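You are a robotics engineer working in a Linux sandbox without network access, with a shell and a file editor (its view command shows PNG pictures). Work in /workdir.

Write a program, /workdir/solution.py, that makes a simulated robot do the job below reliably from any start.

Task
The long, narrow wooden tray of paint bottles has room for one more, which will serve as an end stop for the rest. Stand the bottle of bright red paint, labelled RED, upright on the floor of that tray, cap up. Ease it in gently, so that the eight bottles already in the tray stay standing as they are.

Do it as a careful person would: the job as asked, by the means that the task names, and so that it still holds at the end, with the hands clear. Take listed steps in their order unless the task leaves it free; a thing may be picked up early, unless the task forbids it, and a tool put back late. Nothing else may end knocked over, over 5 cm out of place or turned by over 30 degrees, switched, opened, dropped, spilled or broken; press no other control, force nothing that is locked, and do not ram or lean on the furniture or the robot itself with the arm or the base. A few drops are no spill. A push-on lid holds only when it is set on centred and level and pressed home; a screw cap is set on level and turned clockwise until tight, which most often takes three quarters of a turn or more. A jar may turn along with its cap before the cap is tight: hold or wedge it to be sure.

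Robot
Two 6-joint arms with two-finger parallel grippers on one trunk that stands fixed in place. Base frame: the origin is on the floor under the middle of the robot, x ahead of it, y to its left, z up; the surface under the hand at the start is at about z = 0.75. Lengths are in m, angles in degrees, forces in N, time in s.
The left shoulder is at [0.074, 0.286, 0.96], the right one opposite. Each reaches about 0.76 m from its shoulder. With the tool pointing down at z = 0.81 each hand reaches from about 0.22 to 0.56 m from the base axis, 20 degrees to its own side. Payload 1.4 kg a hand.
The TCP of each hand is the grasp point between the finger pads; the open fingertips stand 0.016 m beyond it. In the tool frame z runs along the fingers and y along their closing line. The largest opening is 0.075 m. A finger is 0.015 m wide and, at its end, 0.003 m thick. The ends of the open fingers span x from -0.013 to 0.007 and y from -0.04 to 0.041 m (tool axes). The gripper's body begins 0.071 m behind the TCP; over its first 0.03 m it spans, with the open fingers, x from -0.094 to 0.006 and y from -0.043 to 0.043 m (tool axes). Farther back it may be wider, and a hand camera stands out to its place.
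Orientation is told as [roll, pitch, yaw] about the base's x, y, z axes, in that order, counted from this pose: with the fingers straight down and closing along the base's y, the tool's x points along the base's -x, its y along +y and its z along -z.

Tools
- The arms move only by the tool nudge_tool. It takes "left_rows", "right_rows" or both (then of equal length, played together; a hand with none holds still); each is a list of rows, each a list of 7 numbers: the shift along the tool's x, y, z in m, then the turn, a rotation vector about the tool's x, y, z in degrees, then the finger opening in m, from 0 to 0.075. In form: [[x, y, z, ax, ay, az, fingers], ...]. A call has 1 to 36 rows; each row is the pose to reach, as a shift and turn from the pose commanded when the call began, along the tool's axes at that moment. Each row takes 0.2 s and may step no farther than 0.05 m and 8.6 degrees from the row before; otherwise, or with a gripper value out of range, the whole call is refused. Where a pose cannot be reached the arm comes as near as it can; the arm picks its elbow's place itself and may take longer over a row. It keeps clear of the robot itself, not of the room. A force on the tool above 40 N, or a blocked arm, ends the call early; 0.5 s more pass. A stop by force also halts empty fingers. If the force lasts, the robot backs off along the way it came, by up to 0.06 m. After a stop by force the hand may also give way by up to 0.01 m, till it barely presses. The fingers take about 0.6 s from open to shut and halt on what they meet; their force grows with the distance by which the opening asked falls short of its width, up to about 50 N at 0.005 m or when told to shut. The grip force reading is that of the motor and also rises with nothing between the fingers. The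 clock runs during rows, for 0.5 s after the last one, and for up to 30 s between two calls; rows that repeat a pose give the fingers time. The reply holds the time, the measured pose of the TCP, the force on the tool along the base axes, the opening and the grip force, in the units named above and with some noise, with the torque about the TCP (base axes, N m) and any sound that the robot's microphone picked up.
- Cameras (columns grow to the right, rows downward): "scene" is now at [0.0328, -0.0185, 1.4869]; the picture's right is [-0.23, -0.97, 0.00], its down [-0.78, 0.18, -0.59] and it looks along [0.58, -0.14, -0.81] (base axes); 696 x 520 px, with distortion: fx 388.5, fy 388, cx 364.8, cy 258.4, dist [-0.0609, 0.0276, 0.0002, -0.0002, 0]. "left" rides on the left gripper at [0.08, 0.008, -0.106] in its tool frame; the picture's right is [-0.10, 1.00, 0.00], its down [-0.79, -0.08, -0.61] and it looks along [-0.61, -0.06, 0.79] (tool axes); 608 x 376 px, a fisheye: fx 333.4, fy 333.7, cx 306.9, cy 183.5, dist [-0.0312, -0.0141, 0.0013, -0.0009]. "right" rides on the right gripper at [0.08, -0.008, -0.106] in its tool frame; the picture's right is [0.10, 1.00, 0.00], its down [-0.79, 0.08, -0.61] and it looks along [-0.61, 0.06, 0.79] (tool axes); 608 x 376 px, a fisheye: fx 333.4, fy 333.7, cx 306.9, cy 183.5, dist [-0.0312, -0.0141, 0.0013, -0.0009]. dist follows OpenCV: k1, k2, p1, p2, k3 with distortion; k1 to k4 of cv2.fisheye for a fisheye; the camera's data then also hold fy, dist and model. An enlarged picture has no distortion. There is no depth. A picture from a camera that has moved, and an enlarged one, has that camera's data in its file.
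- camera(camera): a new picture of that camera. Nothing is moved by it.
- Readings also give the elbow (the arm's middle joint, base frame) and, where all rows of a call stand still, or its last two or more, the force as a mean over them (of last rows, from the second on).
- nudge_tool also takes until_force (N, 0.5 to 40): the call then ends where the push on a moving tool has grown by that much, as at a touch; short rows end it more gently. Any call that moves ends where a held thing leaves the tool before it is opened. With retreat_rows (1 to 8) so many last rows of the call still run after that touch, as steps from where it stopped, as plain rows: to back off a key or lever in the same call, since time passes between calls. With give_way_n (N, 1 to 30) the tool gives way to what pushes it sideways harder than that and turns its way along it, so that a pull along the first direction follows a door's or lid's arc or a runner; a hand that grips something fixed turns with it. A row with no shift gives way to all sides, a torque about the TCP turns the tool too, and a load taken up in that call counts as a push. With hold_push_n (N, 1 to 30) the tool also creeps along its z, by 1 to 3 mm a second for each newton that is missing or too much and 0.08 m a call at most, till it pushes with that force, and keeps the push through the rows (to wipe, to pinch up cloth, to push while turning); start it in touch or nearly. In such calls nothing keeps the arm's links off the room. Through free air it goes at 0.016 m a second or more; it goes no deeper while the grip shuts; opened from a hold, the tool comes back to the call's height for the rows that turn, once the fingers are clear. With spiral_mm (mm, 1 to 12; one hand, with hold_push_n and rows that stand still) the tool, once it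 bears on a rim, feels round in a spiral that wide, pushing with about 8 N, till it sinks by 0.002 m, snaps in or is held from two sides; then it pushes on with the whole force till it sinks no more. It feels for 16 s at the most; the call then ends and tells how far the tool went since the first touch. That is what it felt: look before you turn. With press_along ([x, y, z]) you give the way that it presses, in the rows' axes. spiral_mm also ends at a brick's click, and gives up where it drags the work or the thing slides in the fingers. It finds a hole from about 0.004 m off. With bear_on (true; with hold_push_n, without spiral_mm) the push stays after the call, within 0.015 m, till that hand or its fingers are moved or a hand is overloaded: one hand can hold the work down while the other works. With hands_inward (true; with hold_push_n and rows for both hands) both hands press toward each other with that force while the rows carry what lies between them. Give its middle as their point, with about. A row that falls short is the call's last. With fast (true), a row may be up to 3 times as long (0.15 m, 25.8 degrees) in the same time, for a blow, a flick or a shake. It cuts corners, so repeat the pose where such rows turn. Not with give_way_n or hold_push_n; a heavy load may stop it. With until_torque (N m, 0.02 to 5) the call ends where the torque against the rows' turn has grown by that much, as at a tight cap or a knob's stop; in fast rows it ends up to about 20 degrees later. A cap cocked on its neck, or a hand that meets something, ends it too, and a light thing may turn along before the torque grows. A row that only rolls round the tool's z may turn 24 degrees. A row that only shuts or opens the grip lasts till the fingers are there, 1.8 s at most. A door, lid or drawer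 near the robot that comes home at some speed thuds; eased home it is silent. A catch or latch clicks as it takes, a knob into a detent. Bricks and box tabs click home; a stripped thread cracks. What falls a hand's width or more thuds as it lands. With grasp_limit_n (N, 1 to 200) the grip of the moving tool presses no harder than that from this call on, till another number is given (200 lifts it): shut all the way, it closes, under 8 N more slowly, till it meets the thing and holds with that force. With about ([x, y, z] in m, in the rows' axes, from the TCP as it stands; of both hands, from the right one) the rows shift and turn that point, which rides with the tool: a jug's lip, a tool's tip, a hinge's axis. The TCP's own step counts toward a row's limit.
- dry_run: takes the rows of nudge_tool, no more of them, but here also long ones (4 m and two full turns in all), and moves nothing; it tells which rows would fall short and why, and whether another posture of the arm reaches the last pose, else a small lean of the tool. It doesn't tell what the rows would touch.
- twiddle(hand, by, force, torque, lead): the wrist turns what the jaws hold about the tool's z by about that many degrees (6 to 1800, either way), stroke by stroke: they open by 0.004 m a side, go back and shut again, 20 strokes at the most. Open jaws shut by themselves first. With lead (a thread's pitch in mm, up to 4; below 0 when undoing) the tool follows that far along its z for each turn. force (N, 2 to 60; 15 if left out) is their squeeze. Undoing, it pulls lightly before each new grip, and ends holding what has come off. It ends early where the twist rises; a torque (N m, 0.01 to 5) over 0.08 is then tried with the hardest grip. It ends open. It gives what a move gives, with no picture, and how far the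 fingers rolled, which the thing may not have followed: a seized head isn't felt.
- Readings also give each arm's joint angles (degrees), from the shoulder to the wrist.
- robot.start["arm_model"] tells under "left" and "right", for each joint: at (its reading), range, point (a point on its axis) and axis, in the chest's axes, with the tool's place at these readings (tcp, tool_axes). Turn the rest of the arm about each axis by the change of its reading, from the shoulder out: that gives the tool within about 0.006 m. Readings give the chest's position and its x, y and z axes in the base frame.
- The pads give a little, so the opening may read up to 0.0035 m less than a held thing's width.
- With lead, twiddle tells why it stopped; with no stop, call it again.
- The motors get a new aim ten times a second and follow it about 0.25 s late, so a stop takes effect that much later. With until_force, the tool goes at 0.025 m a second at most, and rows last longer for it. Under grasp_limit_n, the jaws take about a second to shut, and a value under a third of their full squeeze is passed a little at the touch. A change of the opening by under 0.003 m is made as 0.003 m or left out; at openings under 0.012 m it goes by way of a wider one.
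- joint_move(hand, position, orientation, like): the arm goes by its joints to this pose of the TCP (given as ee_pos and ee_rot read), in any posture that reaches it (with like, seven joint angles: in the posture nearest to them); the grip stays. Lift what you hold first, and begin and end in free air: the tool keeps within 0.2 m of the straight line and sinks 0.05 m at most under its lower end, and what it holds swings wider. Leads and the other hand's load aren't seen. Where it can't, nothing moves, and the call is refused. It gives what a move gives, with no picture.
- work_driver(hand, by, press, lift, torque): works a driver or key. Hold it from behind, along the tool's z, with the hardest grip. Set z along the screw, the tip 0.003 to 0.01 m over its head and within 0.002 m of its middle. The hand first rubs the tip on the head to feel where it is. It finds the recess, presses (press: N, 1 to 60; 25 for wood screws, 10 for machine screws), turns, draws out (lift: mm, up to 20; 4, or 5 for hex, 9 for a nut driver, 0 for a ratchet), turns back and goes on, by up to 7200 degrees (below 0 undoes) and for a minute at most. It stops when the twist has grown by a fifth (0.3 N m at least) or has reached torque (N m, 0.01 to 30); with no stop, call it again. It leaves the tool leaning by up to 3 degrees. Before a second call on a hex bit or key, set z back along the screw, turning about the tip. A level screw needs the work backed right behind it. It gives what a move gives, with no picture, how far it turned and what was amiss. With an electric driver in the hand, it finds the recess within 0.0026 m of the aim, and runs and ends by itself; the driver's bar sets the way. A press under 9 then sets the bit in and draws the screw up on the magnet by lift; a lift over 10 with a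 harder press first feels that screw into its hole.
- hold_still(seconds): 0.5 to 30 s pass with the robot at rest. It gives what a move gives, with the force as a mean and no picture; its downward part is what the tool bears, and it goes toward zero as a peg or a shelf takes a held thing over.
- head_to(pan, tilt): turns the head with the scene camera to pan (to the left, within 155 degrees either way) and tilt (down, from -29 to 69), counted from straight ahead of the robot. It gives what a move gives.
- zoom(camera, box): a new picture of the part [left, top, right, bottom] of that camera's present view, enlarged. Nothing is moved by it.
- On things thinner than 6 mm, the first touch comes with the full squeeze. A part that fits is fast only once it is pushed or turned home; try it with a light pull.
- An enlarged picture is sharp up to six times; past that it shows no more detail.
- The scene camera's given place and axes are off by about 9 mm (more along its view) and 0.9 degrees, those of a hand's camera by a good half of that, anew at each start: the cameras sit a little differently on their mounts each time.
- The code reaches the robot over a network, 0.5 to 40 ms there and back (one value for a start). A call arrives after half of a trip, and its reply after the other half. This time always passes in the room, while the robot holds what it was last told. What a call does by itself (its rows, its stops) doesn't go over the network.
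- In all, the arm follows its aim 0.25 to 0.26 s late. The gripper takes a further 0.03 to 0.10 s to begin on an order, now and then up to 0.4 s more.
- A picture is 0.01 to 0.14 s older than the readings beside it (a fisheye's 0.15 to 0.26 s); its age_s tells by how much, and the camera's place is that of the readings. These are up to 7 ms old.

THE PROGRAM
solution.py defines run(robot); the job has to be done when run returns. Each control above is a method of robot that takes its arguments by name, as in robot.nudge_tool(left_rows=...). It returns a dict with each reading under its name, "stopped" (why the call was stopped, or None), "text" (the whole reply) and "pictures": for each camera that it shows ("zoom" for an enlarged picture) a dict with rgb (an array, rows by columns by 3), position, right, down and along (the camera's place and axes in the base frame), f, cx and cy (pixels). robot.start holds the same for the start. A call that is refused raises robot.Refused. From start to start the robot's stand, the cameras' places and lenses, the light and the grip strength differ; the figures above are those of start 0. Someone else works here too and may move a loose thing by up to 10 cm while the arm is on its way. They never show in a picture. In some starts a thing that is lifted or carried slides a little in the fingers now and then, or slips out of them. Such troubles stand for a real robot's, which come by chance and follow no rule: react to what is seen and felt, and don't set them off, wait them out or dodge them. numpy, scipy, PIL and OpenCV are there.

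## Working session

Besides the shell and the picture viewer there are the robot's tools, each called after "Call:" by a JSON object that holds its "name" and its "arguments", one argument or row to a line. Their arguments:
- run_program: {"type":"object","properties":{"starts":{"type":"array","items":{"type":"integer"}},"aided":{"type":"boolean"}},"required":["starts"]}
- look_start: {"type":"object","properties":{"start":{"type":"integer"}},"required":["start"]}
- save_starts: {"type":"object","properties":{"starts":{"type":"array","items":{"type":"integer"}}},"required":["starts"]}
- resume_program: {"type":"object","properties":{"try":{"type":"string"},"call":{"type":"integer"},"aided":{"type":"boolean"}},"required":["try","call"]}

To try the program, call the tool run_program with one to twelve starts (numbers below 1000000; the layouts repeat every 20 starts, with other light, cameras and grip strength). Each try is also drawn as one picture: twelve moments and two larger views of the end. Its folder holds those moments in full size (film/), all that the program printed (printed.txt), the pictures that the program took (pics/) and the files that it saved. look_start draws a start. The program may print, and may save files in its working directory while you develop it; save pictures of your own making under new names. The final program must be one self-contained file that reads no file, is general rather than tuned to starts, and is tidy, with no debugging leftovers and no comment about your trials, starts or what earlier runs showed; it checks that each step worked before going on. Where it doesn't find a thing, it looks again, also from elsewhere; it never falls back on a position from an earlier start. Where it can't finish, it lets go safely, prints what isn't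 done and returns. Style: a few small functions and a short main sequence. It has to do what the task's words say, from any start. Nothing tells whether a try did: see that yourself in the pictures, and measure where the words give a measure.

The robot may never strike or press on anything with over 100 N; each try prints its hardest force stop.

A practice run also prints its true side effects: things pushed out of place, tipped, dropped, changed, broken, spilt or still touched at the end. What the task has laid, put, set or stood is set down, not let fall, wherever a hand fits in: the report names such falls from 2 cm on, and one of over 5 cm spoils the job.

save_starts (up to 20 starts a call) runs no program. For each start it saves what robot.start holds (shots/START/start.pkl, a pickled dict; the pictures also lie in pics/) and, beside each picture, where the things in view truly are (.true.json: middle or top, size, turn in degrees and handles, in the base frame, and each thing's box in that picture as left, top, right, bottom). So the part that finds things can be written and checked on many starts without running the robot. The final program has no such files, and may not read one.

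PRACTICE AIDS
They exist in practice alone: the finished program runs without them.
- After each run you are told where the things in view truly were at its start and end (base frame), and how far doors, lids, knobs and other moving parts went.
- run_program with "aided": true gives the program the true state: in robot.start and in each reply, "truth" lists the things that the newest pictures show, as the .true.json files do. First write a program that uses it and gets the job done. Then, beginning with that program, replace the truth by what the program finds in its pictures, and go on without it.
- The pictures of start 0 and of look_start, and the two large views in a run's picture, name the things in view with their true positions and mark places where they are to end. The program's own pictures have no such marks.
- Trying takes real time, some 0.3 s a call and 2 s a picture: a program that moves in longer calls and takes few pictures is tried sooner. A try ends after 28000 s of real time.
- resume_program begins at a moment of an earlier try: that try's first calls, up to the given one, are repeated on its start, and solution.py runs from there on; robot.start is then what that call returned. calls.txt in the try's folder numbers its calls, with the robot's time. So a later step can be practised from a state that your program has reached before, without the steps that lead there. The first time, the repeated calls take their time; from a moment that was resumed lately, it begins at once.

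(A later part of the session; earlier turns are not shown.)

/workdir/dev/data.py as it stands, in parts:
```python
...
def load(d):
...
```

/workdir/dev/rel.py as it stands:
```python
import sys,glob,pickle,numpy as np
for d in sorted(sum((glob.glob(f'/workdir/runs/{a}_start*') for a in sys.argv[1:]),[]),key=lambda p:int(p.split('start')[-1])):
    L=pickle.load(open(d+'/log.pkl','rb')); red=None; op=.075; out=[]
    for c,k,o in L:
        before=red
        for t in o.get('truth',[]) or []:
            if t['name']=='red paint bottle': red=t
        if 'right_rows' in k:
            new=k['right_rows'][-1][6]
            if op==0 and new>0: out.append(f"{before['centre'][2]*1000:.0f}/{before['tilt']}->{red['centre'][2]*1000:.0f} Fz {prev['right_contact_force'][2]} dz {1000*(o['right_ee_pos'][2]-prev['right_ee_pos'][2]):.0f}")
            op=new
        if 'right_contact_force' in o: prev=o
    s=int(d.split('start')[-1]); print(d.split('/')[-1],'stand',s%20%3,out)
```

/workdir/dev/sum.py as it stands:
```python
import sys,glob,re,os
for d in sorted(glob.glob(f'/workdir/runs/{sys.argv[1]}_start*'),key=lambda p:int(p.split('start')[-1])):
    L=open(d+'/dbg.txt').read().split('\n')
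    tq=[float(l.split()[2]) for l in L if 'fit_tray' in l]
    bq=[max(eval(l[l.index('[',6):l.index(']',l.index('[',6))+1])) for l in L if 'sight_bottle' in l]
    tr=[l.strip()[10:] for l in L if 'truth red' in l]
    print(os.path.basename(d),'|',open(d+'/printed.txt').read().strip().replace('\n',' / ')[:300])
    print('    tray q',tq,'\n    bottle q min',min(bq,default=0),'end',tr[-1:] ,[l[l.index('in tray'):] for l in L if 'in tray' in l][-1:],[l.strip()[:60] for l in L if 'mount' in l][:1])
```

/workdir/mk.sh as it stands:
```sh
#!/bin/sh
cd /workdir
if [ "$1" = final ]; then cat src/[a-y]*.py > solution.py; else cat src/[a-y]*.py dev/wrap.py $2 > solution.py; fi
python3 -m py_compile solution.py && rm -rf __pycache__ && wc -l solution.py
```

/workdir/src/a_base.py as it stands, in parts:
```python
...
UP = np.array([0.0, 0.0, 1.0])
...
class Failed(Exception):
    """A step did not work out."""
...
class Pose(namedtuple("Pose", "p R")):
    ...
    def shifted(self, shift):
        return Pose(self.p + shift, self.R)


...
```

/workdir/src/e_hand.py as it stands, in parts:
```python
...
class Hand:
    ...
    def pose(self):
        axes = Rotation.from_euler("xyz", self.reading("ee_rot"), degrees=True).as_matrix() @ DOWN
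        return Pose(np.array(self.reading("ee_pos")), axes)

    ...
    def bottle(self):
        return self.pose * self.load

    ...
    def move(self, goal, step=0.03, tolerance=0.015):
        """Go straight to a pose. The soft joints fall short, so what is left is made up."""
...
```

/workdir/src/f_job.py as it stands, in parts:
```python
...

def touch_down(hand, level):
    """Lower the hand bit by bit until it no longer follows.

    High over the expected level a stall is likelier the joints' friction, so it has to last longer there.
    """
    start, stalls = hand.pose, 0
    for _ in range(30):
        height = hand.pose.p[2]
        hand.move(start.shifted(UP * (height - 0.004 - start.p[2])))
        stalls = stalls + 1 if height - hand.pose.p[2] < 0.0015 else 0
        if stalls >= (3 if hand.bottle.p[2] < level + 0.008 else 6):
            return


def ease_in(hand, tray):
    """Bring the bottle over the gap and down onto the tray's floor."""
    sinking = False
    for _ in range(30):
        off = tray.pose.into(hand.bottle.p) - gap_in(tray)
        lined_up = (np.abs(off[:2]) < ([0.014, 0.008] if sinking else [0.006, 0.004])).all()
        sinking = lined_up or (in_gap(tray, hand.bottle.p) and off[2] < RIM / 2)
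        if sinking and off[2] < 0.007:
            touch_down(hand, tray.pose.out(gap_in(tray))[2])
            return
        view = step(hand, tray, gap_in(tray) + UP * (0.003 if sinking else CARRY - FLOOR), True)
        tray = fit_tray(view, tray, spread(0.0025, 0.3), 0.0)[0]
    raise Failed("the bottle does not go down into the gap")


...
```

Call:
{"name": "run_program", "arguments": {
  "starts": [3,5],
  "aided": true
}}

```text
start 3: the program ran to its end; ended at 123 s after 131 calls; force stops 0; side effects: none; picture: runs/024_start3/film.png
truly, at the start (base frame, m): red paint bottle middle [0.44, -0.359, 0.793], turned 111.0 degrees; bottle tray top [0.495, 0.212, 0.754], turned -135.0 degrees; brown paint flip lid middle [0.416, 0.133, 0.849], turned to -0.0 degrees (shut 0.0, open 150.0); red paint flip lid middle [0.441, -0.359, 0.845], turned to -0.0 degrees (shut 0.0, open 150.0); brown paint bottle cap middle [0.416, 0.133, 0.836], turned -135.0 degrees; red paint bottle cap middle [0.44, -0.359, 0.832], turned 111.0 degrees; black paint flip lid middle [0.445, 0.162, 0.849], turned to -0.0 degrees (shut 0.0, open 150.0); black paint bottle cap middle [0.445, 0.162, 0.836], turned -135.0 degrees; brown paint bottle middle [0.416, 0.133, 0.797], turned -135.0 degrees; orange-tipped pen middle [0.407, -0.349, 0.755], turned 119.0 degrees; teal paint flip lid middle [0.536, -0.365, 0.845], turned to -0.0 degrees (shut 0.0, open 150.0); black paint bottle middle [0.445, 0.162, 0.797], turned -135.0 degrees; white paint flip lid middle [0.474, 0.191, 0.849], turned to -0.0 degrees (shut 0.0, open 150.0); teal paint bottle cap middle [0.536, -0.365, 0.832], turned 143.0 degrees; white paint bottle cap middle [0.474, 0.191, 0.836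], turned -135.0 degrees; butterfly painting middle [0.484, -0.205, 0.758], turned -135.0 degrees
truly, at the end (base frame, m): red paint bottle middle [0.382, 0.099, 0.797], turned 172.0 degrees; rubber stamp middle [0.191, -0.728, 0.913], turned -125.0 degrees; rose window painting middle [0.344, -0.459, 0.758], turned -138.0 degrees; yellow paint flip lid middle [0.515, -0.432, 0.845], turned to -0.0 degrees (shut 0.0, open 150.0); yellow paint bottle cap middle [0.515, -0.432, 0.832], turned -178.0 degrees; orange-tipped pen cap middle [0.436, -0.397, 0.755], turned 119.0 degrees; orange-tipped pen middle [0.407, -0.349, 0.755], turned 119.0 degrees; short dotting tool middle [0.461, -0.561, 0.754], turned -17.0 degrees; teal paint flip lid middle [0.536, -0.365, 0.845], turned to -0.0 degrees (shut 0.0, open 150.0); yellow paint bottle middle [0.515, -0.432, 0.793], turned -178.0 degrees; teal paint bottle cap middle [0.536, -0.365, 0.832], turned 143.0 degrees; mount-board title card middle [0.088, -0.795, 0.881], turned -139.0 degrees; teal paint bottle middle [0.536, -0.365, 0.793], turned 143.0 degrees; red-tipped pen middle [0.54, -0.513, 0.755], turned 143.0 degrees; ink pad lid middle [0.18, -0.859, 0.894], turned to -0.0 degrees (shut 0.0, open 175.0); ink pad middle [0.18, -0.859, 0.886], turned -135.0 degrees
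truly, parts that move: brown paint flip lid turns from 0 (shut) to 150 (open) degrees: -0 at the start, -0 to -0 on the way, -0 at the end; red paint flip lid turns from 0 (shut) to 150 (open) degrees: -0 at the start, -0 to -0 on the way, -0 at the end; black paint flip lid turns from 0 (shut) to 150 (open) degrees: -0 at the start, -0 to -0 on the way, -0 at the end; teal paint flip lid turns from 0 (shut) to 150 (open) degrees: -0 at the start, -0 to -0 on the way, -0 at the end; white paint flip lid turns from 0 (shut) to 150 (open) degrees: -0 at the start, -0 to -0 on the way, -0 at the end; yellow paint flip lid turns from 0 (shut) to 150 (open) degrees: -0 at the start, -0 to -0 on the way, -0 at the end; pink paint flip lid turns from 0 (shut) to 150 (open) degrees: -0 at the start, -0 to -0 on the way, -0 at the end; purple paint flip lid turns from 0 (shut) to 150 (open) degrees: -0 at the start, -0 to -0 on the way, -0 at the end
Attempt 1: the red bottle is not where it was
The red bottle stands in the tray.

start 5: the program ran to its end; ended at 122 s after 129 calls; force stops 0; side effects: pen orange was pushed out of place; picture: runs/024_start5/film.png
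truly, at the start (base frame, m): red paint bottle middle [0.476, -0.253, 0.793], turned 111.0 degrees; bottle tray top [0.53, 0.318, 0.754], turned -135.0 degrees; rubber stamp middle [0.226, -0.622, 0.913], turned -125.0 degrees; brown paint flip lid middle [0.451, 0.239, 0.849], turned to -0.0 degrees (shut 0.0, open 150.0); brown paint bottle cap middle [0.451, 0.239, 0.836], turned -135.0 degrees; black paint flip lid middle [0.48, 0.268, 0.849], turned to -0.0 degrees (shut 0.0, open 150.0); brown paint bottle middle [0.451, 0.239, 0.797], turned -135.0 degrees; black paint bottle cap middle [0.48, 0.268, 0.836], turned -135.0 degrees; rose window painting middle [0.379, -0.353, 0.758], turned -138.0 degrees; black paint bottle middle [0.48, 0.268, 0.797], turned -135.0 degrees; white paint flip lid middle [0.509, 0.297, 0.849], turned to -0.0 degrees (shut 0.0, open 150.0); mount-board title card middle [0.124, -0.689, 0.881], turned -139.0 degrees; white paint bottle cap middle [0.509, 0.297, 0.836], turned -135.0 degrees; short dotting tool middle [0.496, -0.455, 0.754], turned -17.0 degrees; ink pad lid middle [0.215, -0.753, 0.894], turned to -0.0 degrees (shut 0.0, open 175.0); ink pad middle [0.216, -0.753, 0.886], turned -135.0 degrees
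truly, at the end (base frame, m): red paint bottle middle [0.412, 0.202, 0.797], turned 161.0 degrees; rubber stamp middle [0.226, -0.622, 0.913], turned -125.0 degrees; mount-board title card middle [0.124, -0.689, 0.881], turned -139.0 degrees; ink pad lid middle [0.215, -0.753, 0.894], turned to -0.0 degrees (shut 0.0, open 175.0); ink pad middle [0.216, -0.753, 0.886], turned -135.0 degrees; rose window painting middle [0.376, -0.358, 0.758], turned -136.0 degrees; card drawer middle [0.179, -0.697, 0.771], slid to 0.0 (shut 0.0, open 0.24); black paint flip lid middle [0.48, 0.268, 0.849], turned to -0.0 degrees (shut 0.0, open 150.0); brown paint flip lid middle [0.451, 0.239, 0.849], turned to -0.0 degrees (shut 0.0, open 150.0); white paint flip lid middle [0.509, 0.297, 0.849], turned to -0.0 degrees (shut 0.0, open 150.0); red paint flip lid middle [0.412, 0.203, 0.849], turned to -0.0 degrees (shut 0.0, open 150.0); black paint bottle cap middle [0.48, 0.268, 0.836], turned -135.0 degrees; brown paint bottle cap middle [0.451, 0.239, 0.836], turned -135.0 degrees; white paint bottle cap middle [0.509, 0.297, 0.836], turned -135.0 degrees; red paint bottle cap middle [0.412, 0.202, 0.836], turned 161.0 degrees; pink paint flip lid middle [0.538, 0.326, 0.849], turned to -0.0 degrees (shut 0.0, open 150.0)
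truly, parts that move: brown paint flip lid turns from 0 (shut) to 150 (open) degrees: -0 at the start, -0 to -0 on the way, -0 at the end; black paint flip lid turns from 0 (shut) to 150 (open) degrees: -0 at the start, -0 to -0 on the way, -0 at the end; white paint flip lid turns from 0 (shut) to 150 (open) degrees: -0 at the start, -0 to -0 on the way, -0 at the end; ink pad lid turns from 0 (shut) to 175 (open) degrees: -0 at the start, -0 to -0 on the way, -0 at the end; red paint flip lid turns from 0 (shut) to 150 (open) degrees: -0 at the start, -0 to -0 on the way, -0 at the end; card drawer slides from 0 (shut) to 240 (open) mm: 0 at the start, 0 to 0 on the way, 0 at the end; yellow paint flip lid turns from 0 (shut) to 150 (open) degrees: -0 at the start, -0 to -0 on the way, -0 at the end; pink paint flip lid turns from 0 (shut) to 150 (open) degrees: -0 at the start, -0 to -0 on the way, -0 at the end
Attempt 1: the red bottle is not where it was
The red bottle stands in the tray.
```

```bash
cd /workdir; python3 dev/sum.py 024; sed -n '/#### job/,$p' runs/024_start3/dbg.txt | grep -v "left t" | sed -n 16,45p | cut -c1-170
```

```text
024_start3 | Attempt 1: the red bottle is not where it was / The red bottle stands in the tray.
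    tray q [0.62, 0.11, 0.62, 0.11, 0.62, 0.57, 0.56, 0.53, 0.49, 0.5, 0.6, 0.59, 0.54, 0.53, 0.57, 0.44, 0.67] 
    bottle q min 0.48 end ['[0.382, 0.099, 0.797] 0'] ['in tray [47.9 -1.5  3.7]'] ['mount [ 1.4  4.5 -1.8] [ 0. -0. -0.]']
024_start5 | Attempt 1: the red bottle is not where it was / The red bottle stands in the tray.
    tray q [0.66, 0.18, 0.66, 0.17, 0.66, 0.57, 0.57, 0.58, 0.55, 0.58, 0.62, 0.43, 0.42, 0.47, 0.42, 0.45, 0.69] 
    bottle q min 0.45 end ['[0.412, 0.202, 0.797] 0'] ['in tray [41.3  0.7  3.9]'] ['mount [-10.2  -4.5   1.6] [ 0.2 -0.  -0.1]']
== find_tray
   [63] fit_tray 0.62 [353.1  61.2 746.8] moved [ 0.1 -0.  -0. ] yaw 45.6 tilt 0.6
   [63] row_stands True
== find_bottle
   [66] find_bottle [0.0, 0.4, 0.0, 0.52, 0.7, 0.02] [ 354.  -302.4  750.8] axis [-1.1  0.9] in tray [-259.  -255.1    7.5]
== pick_up
[67] right t 67.8 at [ 339.  -307.9  978.5] err [-0.1 -6.4 -2.3] rot [-0.3, -42.2, -0.3] gap 0.0751 0.1 
[68] right t 68.9 at [ 339.6 -300.7  893.4] err [0.5 0.8 2.6] rot [-0.1, -43.6, -0.1] gap 0.0751 0.1 
   mount [ 1.7  4.9 -2.7] [ 0.  -0.  -0.1]
[70] right t 70.3 at [ 339.6 -300.8  893. ] err [ 0.  -0.1 -0.4] rot [0.1, -43.5, -0.4] gap 0.0551 0.0 
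   [71] sight_bottle [0.54, 0.54] [ 351.2 -300.4  746.4] axis [-2.2  2. ] tcp in bottle [ -6.   -5.5 146.9] load axis 2.1 41.3
[72] right t 71.6 at [ 334.5 -300.   850. ] err [-0.7 -1.4 -1.3] rot [0.1, -43.2, -0.4] gap 0.0551 0.1 
   [73] sight_bottle [0.75, 0.75] [ 348.1 -299.5  745.1] axis [-0.1  3. ] tcp in bottle [-13.4  -5.9 104.7] load axis 3.0 43.1
[74] right t 73.0 at [ 333.2 -296.3  820.2] err [-0.8  0.5  0.1] rot [0.1, -42.7, -0.8] gap 0.0551 0.0 
   [75] sight_bottle [0.69, 0.69] [ 349.8 -297.2  746.2] axis [-0.7  2.9] tcp in bottle [-15.7  -2.9  74.1] load axis 3.0 42.0
[76] right t 74.2 at [ 343.6 -295.1  793.9] err [-5.6 -0.4 -2.3] rot [-0.3, -42.1, -0.3] gap 0.0551 0.0 
[77] right t 74.9 at [ 351.  -294.9  796.1] err [ 1.8 -0.2 -0.1] rot [-0.3, -43.1, -0.3] gap 0.0551 0.2 
   [78] sight_bottle [0.6, 0.6] [ 351.2 -297.5  746.9] axis [0.  3.1] tcp in bottle [-0.2 -0.1 49.3] load axis 2.9 43.1
[79] right t 76.3 at [ 351.2 -294.9  796.2] err [0.2 0.  0.1] rot [-0.3, -43.2, -0.3] gap 0.0297 53.6 
   [80] sight_bottle [0.56, 0.56] [ 350.2 -297.1  746.9] axis [0.2 3.1] tcp in bottle [ 0.8 -0.4 49.3] load axis 2.9 43.3
== carry
   hop from [-257.9 -248.8    0. ]
      truth red [0.351, -0.293, 0.825] 1
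[81] right t 77.9 at [ 355.2 -294.9  829.3] err [-1.8  0.1 -4.9] rot [-0.3, -42.5, 0.6] gap 0.0297 53.5 
   [82] sight_bottle [0.6, 0.6] [ 353.2 -296.6  779.7] axis [1. 3.] tcp in bottle [ 1.1 -0.9 49.7] load axis 2.8 43.5
   hop from [-255.5 -250.5   32.7]
      truth red [0.373, -0.271, 0.834] 0
[83] right t 79.3 at [ 376.9 -272.5  837.7] err [ 0.9 -0.8  3.1] rot [0.4, -43.4, 4.4] gap 0.0297 52.5 
   [84] sight_bottle [0.62, 0.62] [ 375.6 -273.4  788.3] axis [0.1 2.4] tcp in bottle [ 1.1 -1.2 49.4] load axis 2.7 43.7
   hop from [-223.3 -250.3   41.4]
```

```bash
cd /workdir; cat > dev/hist.py <<'E'
import sys,pickle,numpy as np
L=pickle.load(open(sys.argv[1]+'/log.pkl','rb')); last={}
for i,(c,k,o) in enumerate(L):
    for t in o.get('truth',[]) or []:
        n=t['name']
        if any(w in n for w in sys.argv[2:]) and 'centre' in t and not n.endswith(('cap','lid')):
            v=(t['centre'],t.get('turn'),t.get('tilt'))
            if last.get(n)!=v: print(i,c,n,v,'| hand',o.get('right_ee_pos'))
            last[n]=v
E
python3 dev/hist.py runs/024_start5 orange rose | head -30; sed -n '/== pick_up/,/#### job/p' runs/024_start5/dbg.txt | grep -v "left t" | sed -n 12,48p | cut -c1-150
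```

```text
0 start rose window painting ([0.379, -0.353, 0.758], None, 0) | hand [0.2742, -0.4513, 0.9718]
2 nudge_tool orange-tipped pen ([0.443, -0.243, 0.755], None, 90) | hand [0.2743, -0.4512, 0.9718]
25 nudge_tool orange-tipped pen ([0.44, -0.244, 0.755], None, 90) | hand [0.481, -0.2539, 0.8163]
26 nudge_tool orange-tipped pen ([0.413, -0.234, 0.755], None, 90) | hand [0.3917, -0.1947, 0.8206]
26 nudge_tool rose window painting ([0.378, -0.354, 0.758], None, 0) | hand [0.3917, -0.1947, 0.8206]
27 nudge_tool orange-tipped pen ([0.412, -0.233, 0.755], None, 90) | hand [0.3901, -0.1939, 0.8203]
30 nudge_tool orange-tipped pen ([0.412, -0.232, 0.756], None, 90) | hand [0.3904, -0.1911, 0.8168]
30 nudge_tool rose window painting ([0.377, -0.355, 0.758], None, 0) | hand [0.3904, -0.1911, 0.8168]
31 nudge_tool orange-tipped pen ([0.412, -0.228, 0.756], None, 90) | hand [0.3889, -0.1914, 0.8105]
31 nudge_tool rose window painting ([0.376, -0.357, 0.758], None, 0) | hand [0.3889, -0.1914, 0.8105]
32 nudge_tool orange-tipped pen ([0.413, -0.228, 0.756], None, 90) | hand [0.39, -0.1917, 0.8104]
80 nudge_tool orange-tipped pen ([0.413, -0.223, 0.755], None, 90) | hand [0.3959, -0.1917, 0.8205]
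80 nudge_tool rose window painting ([0.376, -0.358, 0.758], None, 0) | hand [0.3959, -0.1917, 0.8205]
   [21] sight_bottle [0.5, 0.5] [ 481.9 -251.4  735.6] axis [ 1.9 -2.7] tcp in bottle [-3.3  0.2 51.4] load axis -2.9 49.4
[22] right t 21.6 at [ 484.4 -253.3  786.3] err [0.9 0.4 0.8] rot [-0.2, -47.9, 5.3] gap 0.055 0.0 
[23] right t 22.8 at [ 485.2 -253.5  786.4] err [ 0.8 -0.2  0.1] rot [-0.3, -47.9, 5.7] gap 0.0286 53.9 
   [24] sight_bottle [0.45, 0.45] [ 478.7 -251.5  739.2] axis [ 1.7 -2.8] tcp in bottle [ 5.   0.2 47.4] load axis -3.1 49.4
      truth red [0.473, -0.255, 0.799] 4
[25] right t 24.4 at [ 481.  -253.9  816.3] err [ -4.2  -0.4 -10.1] rot [-0.3, -46.7, 5.7] gap 0.0272 54.2 
      truth red [0.386, -0.196, 0.804] 6
[26] right t 26.9 at [ 391.7 -194.7  820.6] err [ 5.7 -0.8  4.3] rot [-0.2, -48.7, 18.2] gap 0.0272 53.5 
      truth red [0.385, -0.195, 0.804] 6
[27] right t 27.6 at [ 390.1 -193.9  820.3] err [4.1 0.  4. ] rot [-0.3, -48.9, 18.5] gap 0.0272 53.9 
      truth red [0.385, -0.195, 0.803] 6
[28] right t 28.3 at [ 389.8 -193.9  820.1] err [3.8 0.  3.8] rot [-0.2, -48.9, 17.9] gap 0.0272 53.6 
== touch_down
      truth red [0.385, -0.194, 0.803] 7
[29] right t 29.1 at [ 390.1 -193.4  820. ] err [0.3 0.5 3.9] rot [-0.2, -49.3, 17.9] gap 0.0272 54.4 
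      truth red [0.385, -0.192, 0.8] 6
[30] right t 29.8 at [ 390.4 -191.1  816.8] err [0.6 2.8 0.8] rot [-0.1, -49.3, 18.1] gap 0.0272 54.0 
      truth red [0.383, -0.191, 0.794] 6
[31] right t 30.5 at [ 388.9 -191.4  810.5] err [-0.9  2.5 -2.3] rot [0.4, -48.9, 17.9] gap 0.0272 53.6 
      truth red [0.384, -0.191, 0.794] 5
[32] right t 31.2 at [ 390.  -191.7  810.4] err [0.2 2.2 3.9] rot [0.6, -49.2, 17.6] gap 0.0272 54.5 
      truth red [0.386, -0.19, 0.794] 4
[33] right t 32.0 at [ 392.5 -191.5  809.9] err [2.7 2.4 3.5] rot [0.5, -49.8, 17.6] gap 0.0272 54.0 
      truth red [0.386, -0.19, 0.794] 3
[34] right t 32.7 at [ 393.4 -191.5  809.5] err [3.6 2.4 3.6] rot [0.4, -50.1, 17.4] gap 0.027 54.1 
[35] right t 33.5 at [ 393.8 -191.6  809.3] err [4.  2.3 3.8] rot [0.4, -50.3, 17.5] gap 0.0272 54.1 
      truth red [0.387, -0.19, 0.794] 3
[36] right t 34.2 at [ 394.1 -191.6  809.1] err [4.3 2.3 3.8] rot [0.3, -50.0, 17.4] gap 0.0272 53.8 
[37] right t 34.9 at [ 394.  -191.9  809. ] err [4.2 2.  3.9] rot [0.1, -50.1, 17.5] gap 0.027 53.8 
      truth red [0.388, -0.191, 0.793] 0
[38] right t 36.0 at [ 371.8 -205.7  787.7] err [-22.2 -13.8 -21.3] rot [-2.2, -43.3, 18.5] gap 0.055 0.1 
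== clear_away
[39] right t 37.8 at [ 365.3 -209.6  856.4] err [ -6.5  -3.9 -11.3] rot [-2.8, -41.0, 18.8] gap 0.055 0.0 
[41] right t 40.0 at [ 365.8 -209.5  978.8] err [ 0.5  0.1 -1.2] rot [-2.8, -40.9, 19.0] gap 0.075 0.0 
[42] right t 42.9 at [ 239.4 -477.1 1024.3] err [-0.6  2.9  4.3] rot [0.7, -0.9, -40.2] gap 0.075 0.1 
#### job
== pick_up
```

```bash
cd /workdir; python3 - <<'E'
p='src/f_job.py'; s=open(p).read()
old=s[s.index("def touch_down"):s.index("def ease_in")]
new='''def touch_down(hand, level):
    """Lower the hand bit by bit until it no longer follows, then ease off so that it won't spring as it lets go.

    High over the expected level a stall is likelier the joints' friction, so it has to last longer there.
    """
    start, stalls, bit = hand.pose, 0, 0.004
    for _ in range(30):
        height, line = hand.pose.p[2], hand.pose if stalls else start
        hand.move(line.shifted(UP * (height - bit - line.p[2])))
        stalls = stalls + 1 if height - hand.pose.p[2] < 0.0015 else 0
        if stalls >= (3 if hand.bottle.p[2] < level + 0.008 else 6):
            hand.move(hand.pose.shifted(UP * bit * (stalls - 1)), tolerance=0.05)
            return


'''
open(p,'w').write(s.replace(old,new))
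p='dev/rel.py'; s=open(p).read()
s=s.replace("dz {1000*(o['right_ee_pos'][2]-prev['right_ee_pos'][2]):.0f}","jump {(1000*(np.array(o['right_ee_pos'])-prev['right_ee_pos'])).round()}")
open(p,'w').write(s)
E
python3 dev/rel.py 021 023; cat > dev/x_putdown.py <<'E'
_step0=step; _n=[0]
def step(hand,tray,aim,straighten=False):
    _n[0]+=1
    if _n[0] in (4,14): raise Failed('test: put down')
    return _step0(hand,tray,aim,straighten)
E
./mk.sh dev dev/x_putdown.py
```

```text
021_start11 stand 2 ['797/1->797 Fz 3.3 jump [-0. -1. -3.]']
021_start14 stand 2 ['797/1->797 Fz 2.1 jump [-0.  0. -0.]']
021_start17 stand 2 ['797/0->797 Fz 1.5 jump [ 0. -1. -3.]']
021_start22 stand 2 ['797/1->797 Fz 3.4 jump [-1. -2. -7.]']
021_start25 stand 2 ['797/1->797 Fz 2.1 jump [-0. -1. -4.]']
021_start28 stand 2 ['797/1->797 Fz 2.2 jump [-0.  0. -0.]']
023_start42 stand 2 ['797/1->797 Fz 3.2 jump [-2. -2. -3.]']
023_start102 stand 2 ['797/0->797 Fz 2.3 jump [0. 0. 0.]']
863 solution.py
```

Call:
{"name": "run_program", "arguments": {
  "starts": [6,7,8,13],
  "aided": true
}}

```text
start 6: the program ran to its end; ended at 117 s after 181 calls; force stops 0; side effects: paint red tipped; picture: runs/025_start6/film.png
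truly, at the start (base frame, m): red paint bottle middle [0.44, -0.359, 0.793], turned 111.0 degrees; bottle tray top [0.495, 0.212, 0.754], turned -135.0 degrees; brown paint flip lid middle [0.416, 0.133, 0.849], turned to -0.0 degrees (shut 0.0, open 150.0); brown paint bottle cap middle [0.416, 0.133, 0.836], turned -135.0 degrees; black paint flip lid middle [0.445, 0.162, 0.849], turned to -0.0 degrees (shut 0.0, open 150.0); black paint bottle cap middle [0.445, 0.162, 0.836], turned -135.0 degrees; brown paint bottle middle [0.416, 0.133, 0.797], turned -135.0 degrees; white paint flip lid middle [0.474, 0.191, 0.849], turned to -0.0 degrees (shut 0.0, open 150.0); white paint bottle cap middle [0.474, 0.191, 0.836], turned -135.0 degrees; black paint bottle middle [0.445, 0.162, 0.797], turned -135.0 degrees; white paint bottle middle [0.474, 0.191, 0.797], turned -135.0 degrees; pink paint flip lid middle [0.502, 0.22, 0.849], turned to -0.0 degrees (shut 0.0, open 150.0); pink paint bottle cap middle [0.503, 0.22, 0.836], turned -135.0 degrees; rubber stamp middle [0.191, -0.728, 0.913], turned -125.0 degrees; pink paint bottle middle [0.503, 0.22, 0.797], turned -135.0 degrees; rose window painting middle [0.344, -0.459, 0.758], turned -138.0 degrees
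truly, at the end (base frame, m): red paint bottle middle [0.428, -0.378, 0.775], turned 131.0 degrees; rubber stamp middle [0.191, -0.728, 0.913], turned -125.0 degrees; rose window painting middle [0.344, -0.459, 0.758], turned -138.0 degrees; red paint flip lid middle [0.396, -0.417, 0.787], turned to 0.0 degrees (shut 0.0, open 150.0); red paint bottle cap middle [0.404, -0.408, 0.784], turned 131.0 degrees; yellow paint flip lid middle [0.515, -0.432, 0.845], turned to -0.0 degrees (shut 0.0, open 150.0); orange-tipped pen middle [0.402, -0.351, 0.755], turned 121.0 degrees; yellow paint bottle cap middle [0.515, -0.432, 0.832], turned -178.0 degrees; orange-tipped pen cap middle [0.435, -0.395, 0.755], turned 120.0 degrees; short dotting tool middle [0.461, -0.561, 0.754], turned -17.0 degrees; mount-board title card middle [0.088, -0.795, 0.881], turned -139.0 degrees; yellow paint bottle middle [0.515, -0.432, 0.793], turned -178.0 degrees; teal paint flip lid middle [0.536, -0.365, 0.845], turned to -0.0 degrees (shut 0.0, open 150.0); teal paint bottle cap middle [0.536, -0.365, 0.832], turned 143.0 degrees; ink pad lid middle [0.18, -0.859, 0.894], turned to -0.0 degrees (shut 0.0, open 175.0); ink pad middle [0.18, -0.859, 0.886], turned -135.0 degrees
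truly, parts that move: brown paint flip lid turns from 0 (shut) to 150 (open) degrees: -0 at the start, -0 to -0 on the way, -0 at the end; black paint flip lid turns from 0 (shut) to 150 (open) degrees: -0 at the start, -0 to -0 on the way, -0 at the end; white paint flip lid turns from 0 (shut) to 150 (open) degrees: -0 at the start, -0 to -0 on the way, -0 at the end; pink paint flip lid turns from 0 (shut) to 150 (open) degrees: -0 at the start, -0 to -0 on the way, -0 at the end; red paint flip lid turns from 0 (shut) to 150 (open) degrees: -0 at the start, -0 to -0 on the way, 0 at the end; yellow paint flip lid turns from 0 (shut) to 150 (open) degrees: -0 at the start, -0 to -0 on the way, -0 at the end; teal paint flip lid turns from 0 (shut) to 150 (open) degrees: -0 at the start, -0 to -0 on the way, -0 at the end; ink pad lid turns from 0 (shut) to 175 (open) degrees: -0 at the start, -0 to -0 on the way, -0 at the end
Attempt 1: test: put down
Attempt 2: the red bottle is not to be seen
Attempt 3: the red bottle is not to be seen
Attempt 4: the red bottle is not to be seen
Attempt 5: the red bottle is not to be seen
Attempt 6: the red bottle is not to be seen
Attempt 7: the red bottle is not to be seen
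Attempt 8: the red bottle is not to be seen
Attempt 9: the red bottle is not to be seen
Not done: the red bottle does not stand in the tray.

start 7: the program ran to its end; ended at 123 s after 214 calls; force stops 0; side effects: paint red tipped; picture: runs/025_start7/film.png
truly, at the start (base frame, m): red paint bottle middle [0.476, -0.324, 0.793], turned 111.0 degrees; bottle tray top [0.53, 0.247, 0.754], turned -135.0 degrees; rubber stamp middle [0.226, -0.693, 0.913], turned -125.0 degrees; rose window painting middle [0.379, -0.424, 0.758], turned -138.0 degrees; brown paint flip lid middle [0.451, 0.169, 0.849], turned to -0.0 degrees (shut 0.0, open 150.0); short dotting tool middle [0.496, -0.526, 0.754], turned -17.0 degrees; brown paint bottle cap middle [0.451, 0.168, 0.836], turned -135.0 degrees; brown paint bottle middle [0.451, 0.168, 0.797], turned -135.0 degrees; red paint flip lid middle [0.476, -0.324, 0.845], turned to -0.0 degrees (shut 0.0, open 150.0); mount-board title card middle [0.124, -0.76, 0.881], turned -139.0 degrees; red paint bottle cap middle [0.476, -0.324, 0.832], turned 111.0 degrees; yellow paint flip lid middle [0.55, -0.396, 0.845], turned to -0.0 degrees (shut 0.0, open 150.0); yellow paint bottle cap middle [0.55, -0.397, 0.832], turned -178.0 degrees; orange-tipped pen cap middle [0.471, -0.361, 0.755], turned 119.0 degrees; ink pad lid middle [0.215, -0.823, 0.894], turned to -0.0 degrees (shut 0.0, open 175.0); ink pad middle [0.216, -0.824, 0.886], turned -135.0 degrees
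truly, at the end (base frame, m): red paint bottle middle [0.451, -0.31, 0.773], turned 108.0 degrees; rubber stamp middle [0.226, -0.693, 0.913], turned -125.0 degrees; rose window painting middle [0.379, -0.424, 0.758], turned -138.0 degrees; red paint flip lid middle [0.402, -0.325, 0.783], turned to 0.0 degrees (shut 0.0, open 150.0); mount-board title card middle [0.124, -0.76, 0.881], turned -139.0 degrees; red paint bottle cap middle [0.414, -0.322, 0.781], turned 108.0 degrees; short dotting tool middle [0.496, -0.526, 0.754], turned -17.0 degrees; yellow paint flip lid middle [0.55, -0.396, 0.845], turned to -0.0 degrees (shut 0.0, open 150.0); ink pad lid middle [0.215, -0.823, 0.894], turned to -0.0 degrees (shut 0.0, open 175.0); ink pad middle [0.216, -0.824, 0.886], turned -135.0 degrees; orange-tipped pen cap middle [0.471, -0.361, 0.755], turned 55.0 degrees; yellow paint bottle cap middle [0.55, -0.397, 0.832], turned -178.0 degrees; orange-tipped pen middle [0.443, -0.314, 0.755], turned 56.0 degrees; card drawer middle [0.179, -0.767, 0.771], slid to 0.0 (shut 0.0, open 0.24); yellow paint bottle middle [0.55, -0.397, 0.793], turned -178.0 degrees; white paint flip lid middle [0.509, 0.227, 0.849], turned to -0.0 degrees (shut 0.0, open 150.0)
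truly, parts that move: brown paint flip lid turns from 0 (shut) to 150 (open) degrees: -0 at the start, -0 to -0 on the way, -0 at the end; red paint flip lid turns from 0 (shut) to 150 (open) degrees: -0 at the start, -0 to -0 on the way, 0 at the end; yellow paint flip lid turns from 0 (shut) to 150 (open) degrees: -0 at the start, -0 to -0 on the way, -0 at the end; ink pad lid turns from 0 (shut) to 175 (open) degrees: -0 at the start, -0 to -0 on the way, -0 at the end; card drawer slides from 0 (shut) to 240 (open) mm: 0 at the start, 0 to 0 on the way, 0 at the end; white paint flip lid turns from 0 (shut) to 150 (open) degrees: -0 at the start, -0 to -0 on the way, -0 at the end; teal paint flip lid turns from 0 (shut) to 150 (open) degrees: -0 at the start, -0 to -0 on the way, -0 at the end; black paint flip lid turns from 0 (shut) to 150 (open) degrees: -0 at the start, -0 to -0 on the way, -0 at the end
Attempt 1: test: put down
Attempt 2: the red bottle is not to be seen
Attempt 3: the red bottle is not to be seen
Attempt 4: the red bottle is not to be seen
Attempt 5: the red bottle is not to be seen
Attempt 6: the red bottle is not to be seen
Attempt 7: the red bottle is not to be seen
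Attempt 8: the red bottle is not to be seen
Attempt 9: the red bottle is not to be seen
Not done: the red bottle does not stand in the tray.

start 8: the program ran to its end; ended at 114 s after 178 calls; force stops 0; side effects: paint red tipped; picture: runs/025_start8/film.png
truly, at the start (base frame, m): red paint bottle middle [0.476, -0.253, 0.793], turned 111.0 degrees; bottle tray top [0.53, 0.318, 0.754], turned -135.0 degrees; rubber stamp middle [0.226, -0.622, 0.913], turned -125.0 degrees; brown paint flip lid middle [0.451, 0.239, 0.849], turned to -0.0 degrees (shut 0.0, open 150.0); brown paint bottle cap middle [0.451, 0.239, 0.836], turned -135.0 degrees; black paint flip lid middle [0.48, 0.268, 0.849], turned to -0.0 degrees (shut 0.0, open 150.0); brown paint bottle middle [0.451, 0.239, 0.797], turned -135.0 degrees; black paint bottle cap middle [0.48, 0.268, 0.836], turned -135.0 degrees; rose window painting middle [0.379, -0.353, 0.758], turned -138.0 degrees; mount-board title card middle [0.124, -0.689, 0.881], turned -139.0 degrees; black paint bottle middle [0.48, 0.268, 0.797], turned -135.0 degrees; white paint flip lid middle [0.509, 0.297, 0.849], turned to -0.0 degrees (shut 0.0, open 150.0); white paint bottle cap middle [0.509, 0.297, 0.836], turned -135.0 degrees; ink pad lid middle [0.215, -0.753, 0.894], turned to -0.0 degrees (shut 0.0, open 175.0); ink pad middle [0.216, -0.753, 0.886], turned -135.0 degrees; short dotting tool middle [0.496, -0.455, 0.754], turned -17.0 degrees
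truly, at the end (base frame, m): red paint bottle middle [0.454, -0.262, 0.775], turned 127.0 degrees; rubber stamp middle [0.226, -0.622, 0.913], turned -125.0 degrees; mount-board title card middle [0.124, -0.689, 0.881], turned -139.0 degrees; ink pad lid middle [0.215, -0.753, 0.894], turned to -0.0 degrees (shut 0.0, open 175.0); ink pad middle [0.216, -0.753, 0.886], turned -135.0 degrees; card drawer middle [0.179, -0.697, 0.771], slid to 0.0 (shut 0.0, open 0.24); rose window painting middle [0.379, -0.353, 0.758], turned -138.0 degrees; red paint flip lid middle [0.42, -0.299, 0.788], turned to 0.0 degrees (shut 0.0, open 150.0); red paint bottle cap middle [0.428, -0.29, 0.785], turned 127.0 degrees; short dotting tool middle [0.496, -0.455, 0.754], turned -17.0 degrees; black paint flip lid middle [0.48, 0.268, 0.849], turned to -0.0 degrees (shut 0.0, open 150.0); brown paint flip lid middle [0.451, 0.239, 0.849], turned to -0.0 degrees (shut 0.0, open 150.0); white paint flip lid middle [0.509, 0.297, 0.849], turned to -0.0 degrees (shut 0.0, open 150.0); black paint bottle cap middle [0.48, 0.268, 0.836], turned -135.0 degrees; brown paint bottle cap middle [0.451, 0.239, 0.836], turned -135.0 degrees; white paint bottle cap middle [0.509, 0.297, 0.836], turned -135.0 degrees
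truly, parts that move: brown paint flip lid turns from 0 (shut) to 150 (open) degrees: -0 at the start, -0 to -0 on the way, -0 at the end; black paint flip lid turns from 0 (shut) to 150 (open) degrees: -0 at the start, -0 to -0 on the way, -0 at the end; white paint flip lid turns from 0 (shut) to 150 (open) degrees: -0 at the start, -0 to -0 on the way, -0 at the end; ink pad lid turns from 0 (shut) to 175 (open) degrees: -0 at the start, -0 to -0 on the way, -0 at the end; red paint flip lid turns from 0 (shut) to 150 (open) degrees: -0 at the start, -0 to -0 on the way, 0 at the end; card drawer slides from 0 (shut) to 240 (open) mm: 0 at the start, 0 to 0 on the way, 0 at the end; yellow paint flip lid turns from 0 (shut) to 150 (open) degrees: -0 at the start, -0 to -0 on the way, -0 at the end; pink paint flip lid turns from 0 (shut) to 150 (open) degrees: -0 at the start, -0 to -0 on the way, -0 at the end
Attempt 1: test: put down
Attempt 2: the red bottle is not to be seen
Attempt 3: the red bottle is not to be seen
Attempt 4: the red bottle is not to be seen
Attempt 5: the red bottle is not to be seen
Attempt 6: the red bottle is not to be seen
Attempt 7: the red bottle is not to be seen
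Attempt 8: the red bottle is not to be seen
Attempt 9: the red bottle is not to be seen
Not done: the red bottle does not stand in the tray.

start 13: the program ran to its end; ended at 187 s after 219 calls; force stops 0; side effects: none; picture: runs/025_start13/film.png
truly, at the start (base frame, m): red paint bottle middle [0.476, -0.324, 0.793], turned 111.0 degrees; bottle tray top [0.53, 0.247, 0.754], turned -135.0 degrees; brown paint flip lid middle [0.451, 0.169, 0.849], turned to -0.0 degrees (shut 0.0, open 150.0); brown paint bottle cap middle [0.451, 0.168, 0.836], turned -135.0 degrees; black paint flip lid middle [0.48, 0.198, 0.849], turned to -0.0 degrees (shut 0.0, open 150.0); black paint bottle cap middle [0.48, 0.197, 0.836], turned -135.0 degrees; brown paint bottle middle [0.451, 0.168, 0.797], turned -135.0 degrees; black paint bottle middle [0.48, 0.197, 0.797], turned -135.0 degrees; white paint flip lid middle [0.509, 0.227, 0.849], turned to -0.0 degrees (shut 0.0, open 150.0); white paint bottle cap middle [0.509, 0.226, 0.836], turned -135.0 degrees; white paint bottle middle [0.509, 0.226, 0.797], turned -135.0 degrees; rubber stamp middle [0.226, -0.693, 0.913], turned -125.0 degrees; pink paint flip lid middle [0.538, 0.256, 0.849], turned to -0.0 degrees (shut 0.0, open 150.0); pink paint bottle cap middle [0.538, 0.255, 0.836], turned -135.0 degrees; rose window painting middle [0.379, -0.424, 0.758], turned -138.0 degrees; pink paint bottle middle [0.538, 0.255, 0.797], turned -135.0 degrees
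truly, at the end (base frame, m): red paint bottle middle [0.414, 0.131, 0.797], turned 163.0 degrees; rubber stamp middle [0.226, -0.693, 0.913], turned -125.0 degrees; rose window painting middle [0.379, -0.424, 0.758], turned -138.0 degrees; mount-board title card middle [0.124, -0.76, 0.881], turned -139.0 degrees; short dotting tool middle [0.496, -0.526, 0.754], turned -17.0 degrees; yellow paint flip lid middle [0.55, -0.396, 0.845], turned to -0.0 degrees (shut 0.0, open 150.0); orange-tipped pen middle [0.436, -0.316, 0.755], turned 124.0 degrees; orange-tipped pen cap middle [0.468, -0.362, 0.755], turned 124.0 degrees; ink pad lid middle [0.215, -0.823, 0.894], turned to -0.0 degrees (shut 0.0, open 175.0); yellow paint bottle cap middle [0.55, -0.397, 0.832], turned -178.0 degrees; ink pad middle [0.216, -0.824, 0.886], turned -135.0 degrees; card drawer middle [0.179, -0.767, 0.771], slid to 0.0 (shut 0.0, open 0.24); yellow paint bottle middle [0.55, -0.397, 0.793], turned -178.0 degrees; teal paint flip lid middle [0.571, -0.33, 0.845], turned to -0.0 degrees (shut 0.0, open 150.0); teal paint bottle cap middle [0.572, -0.33, 0.832], turned 143.0 degrees; white paint flip lid middle [0.509, 0.227, 0.849], turned to -0.0 degrees (shut 0.0, open 150.0)
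truly, parts that move: brown paint flip lid turns from 0 (shut) to 150 (open) degrees: -0 at the start, -0 to -0 on the way, -0 at the end; black paint flip lid turns from 0 (shut) to 150 (open) degrees: -0 at the start, -0 to -0 on the way, -0 at the end; white paint flip lid turns from 0 (shut) to 150 (open) degrees: -0 at the start, -0 to -0 on the way, -0 at the end; pink paint flip lid turns from 0 (shut) to 150 (open) degrees: -0 at the start, -0 to -0 on the way, -0 at the end; red paint flip lid turns from 0 (shut) to 150 (open) degrees: -0 at the start, -0 to -0 on the way, -0 at the end; yellow paint flip lid turns from 0 (shut) to 150 (open) degrees: -0 at the start, -0 to -0 on the way, -0 at the end; card drawer slides from 0 (shut) to 240 (open) mm: 0 at the start, 0 to 0 on the way, 0 at the end; ink pad lid turns from 0 (shut) to 175 (open) degrees: -0 at the start, -0 to -0 on the way, -0 at the end
Attempt 1: the bottle has slid down in the fingers
Attempt 2: test: put down
Attempt 3: the bottle has slid down in the fingers
Attempt 4: test: put down
The red bottle stands in the tray.
```

```bash
cd /workdir; python3 dev/rel.py 025; python3 dev/marg.py 025
```

```text
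025_start6 stand 0 ['808/3->807 Fz 0.3 jump [-3.  1. -2.]']
025_start7 stand 1 ['808/2->806 Fz -0.7 jump [-5.  0. -4.]']
025_start8 stand 2 ['808/3->806 Fz -3.2 jump [-3.  0. -3.]']
025_start13 stand 1 ['794/8->793 Fz -3.0 jump [ 0. -0. -0.]', '793/1->793 Fz 0.7 jump [-5.  1. -3.]', '794/4->793 Fz -1.6 jump [-0.  0. -0.]', '808/1->808 Fz -2.0 jump [-8. -2. -6.]', '797/0->797 Fz -0.4 jump [0. 0. 0.]']Traceback (most recent call last):
  File "/workdir/dev/marg.py", line 15, in <module>
    print(d.split('/')[-1],'carry z',round(min(carry)),round(max(carry)),'cross z',np.array(cross),'desc x',np.array([min(p[0] for p in desc),max(p[0] for p in desc)]),'y',np.array([min(p[1] for p in desc),max(p[1] for p in desc)]),'tilt',max(t for p,t in P),{n:m for n,m in moved.items() if m>1})
                                                                                                                      ~~~^^^^^^^^^^^^^^^^^^^^
ValueError: min() iterable argument is empty
```

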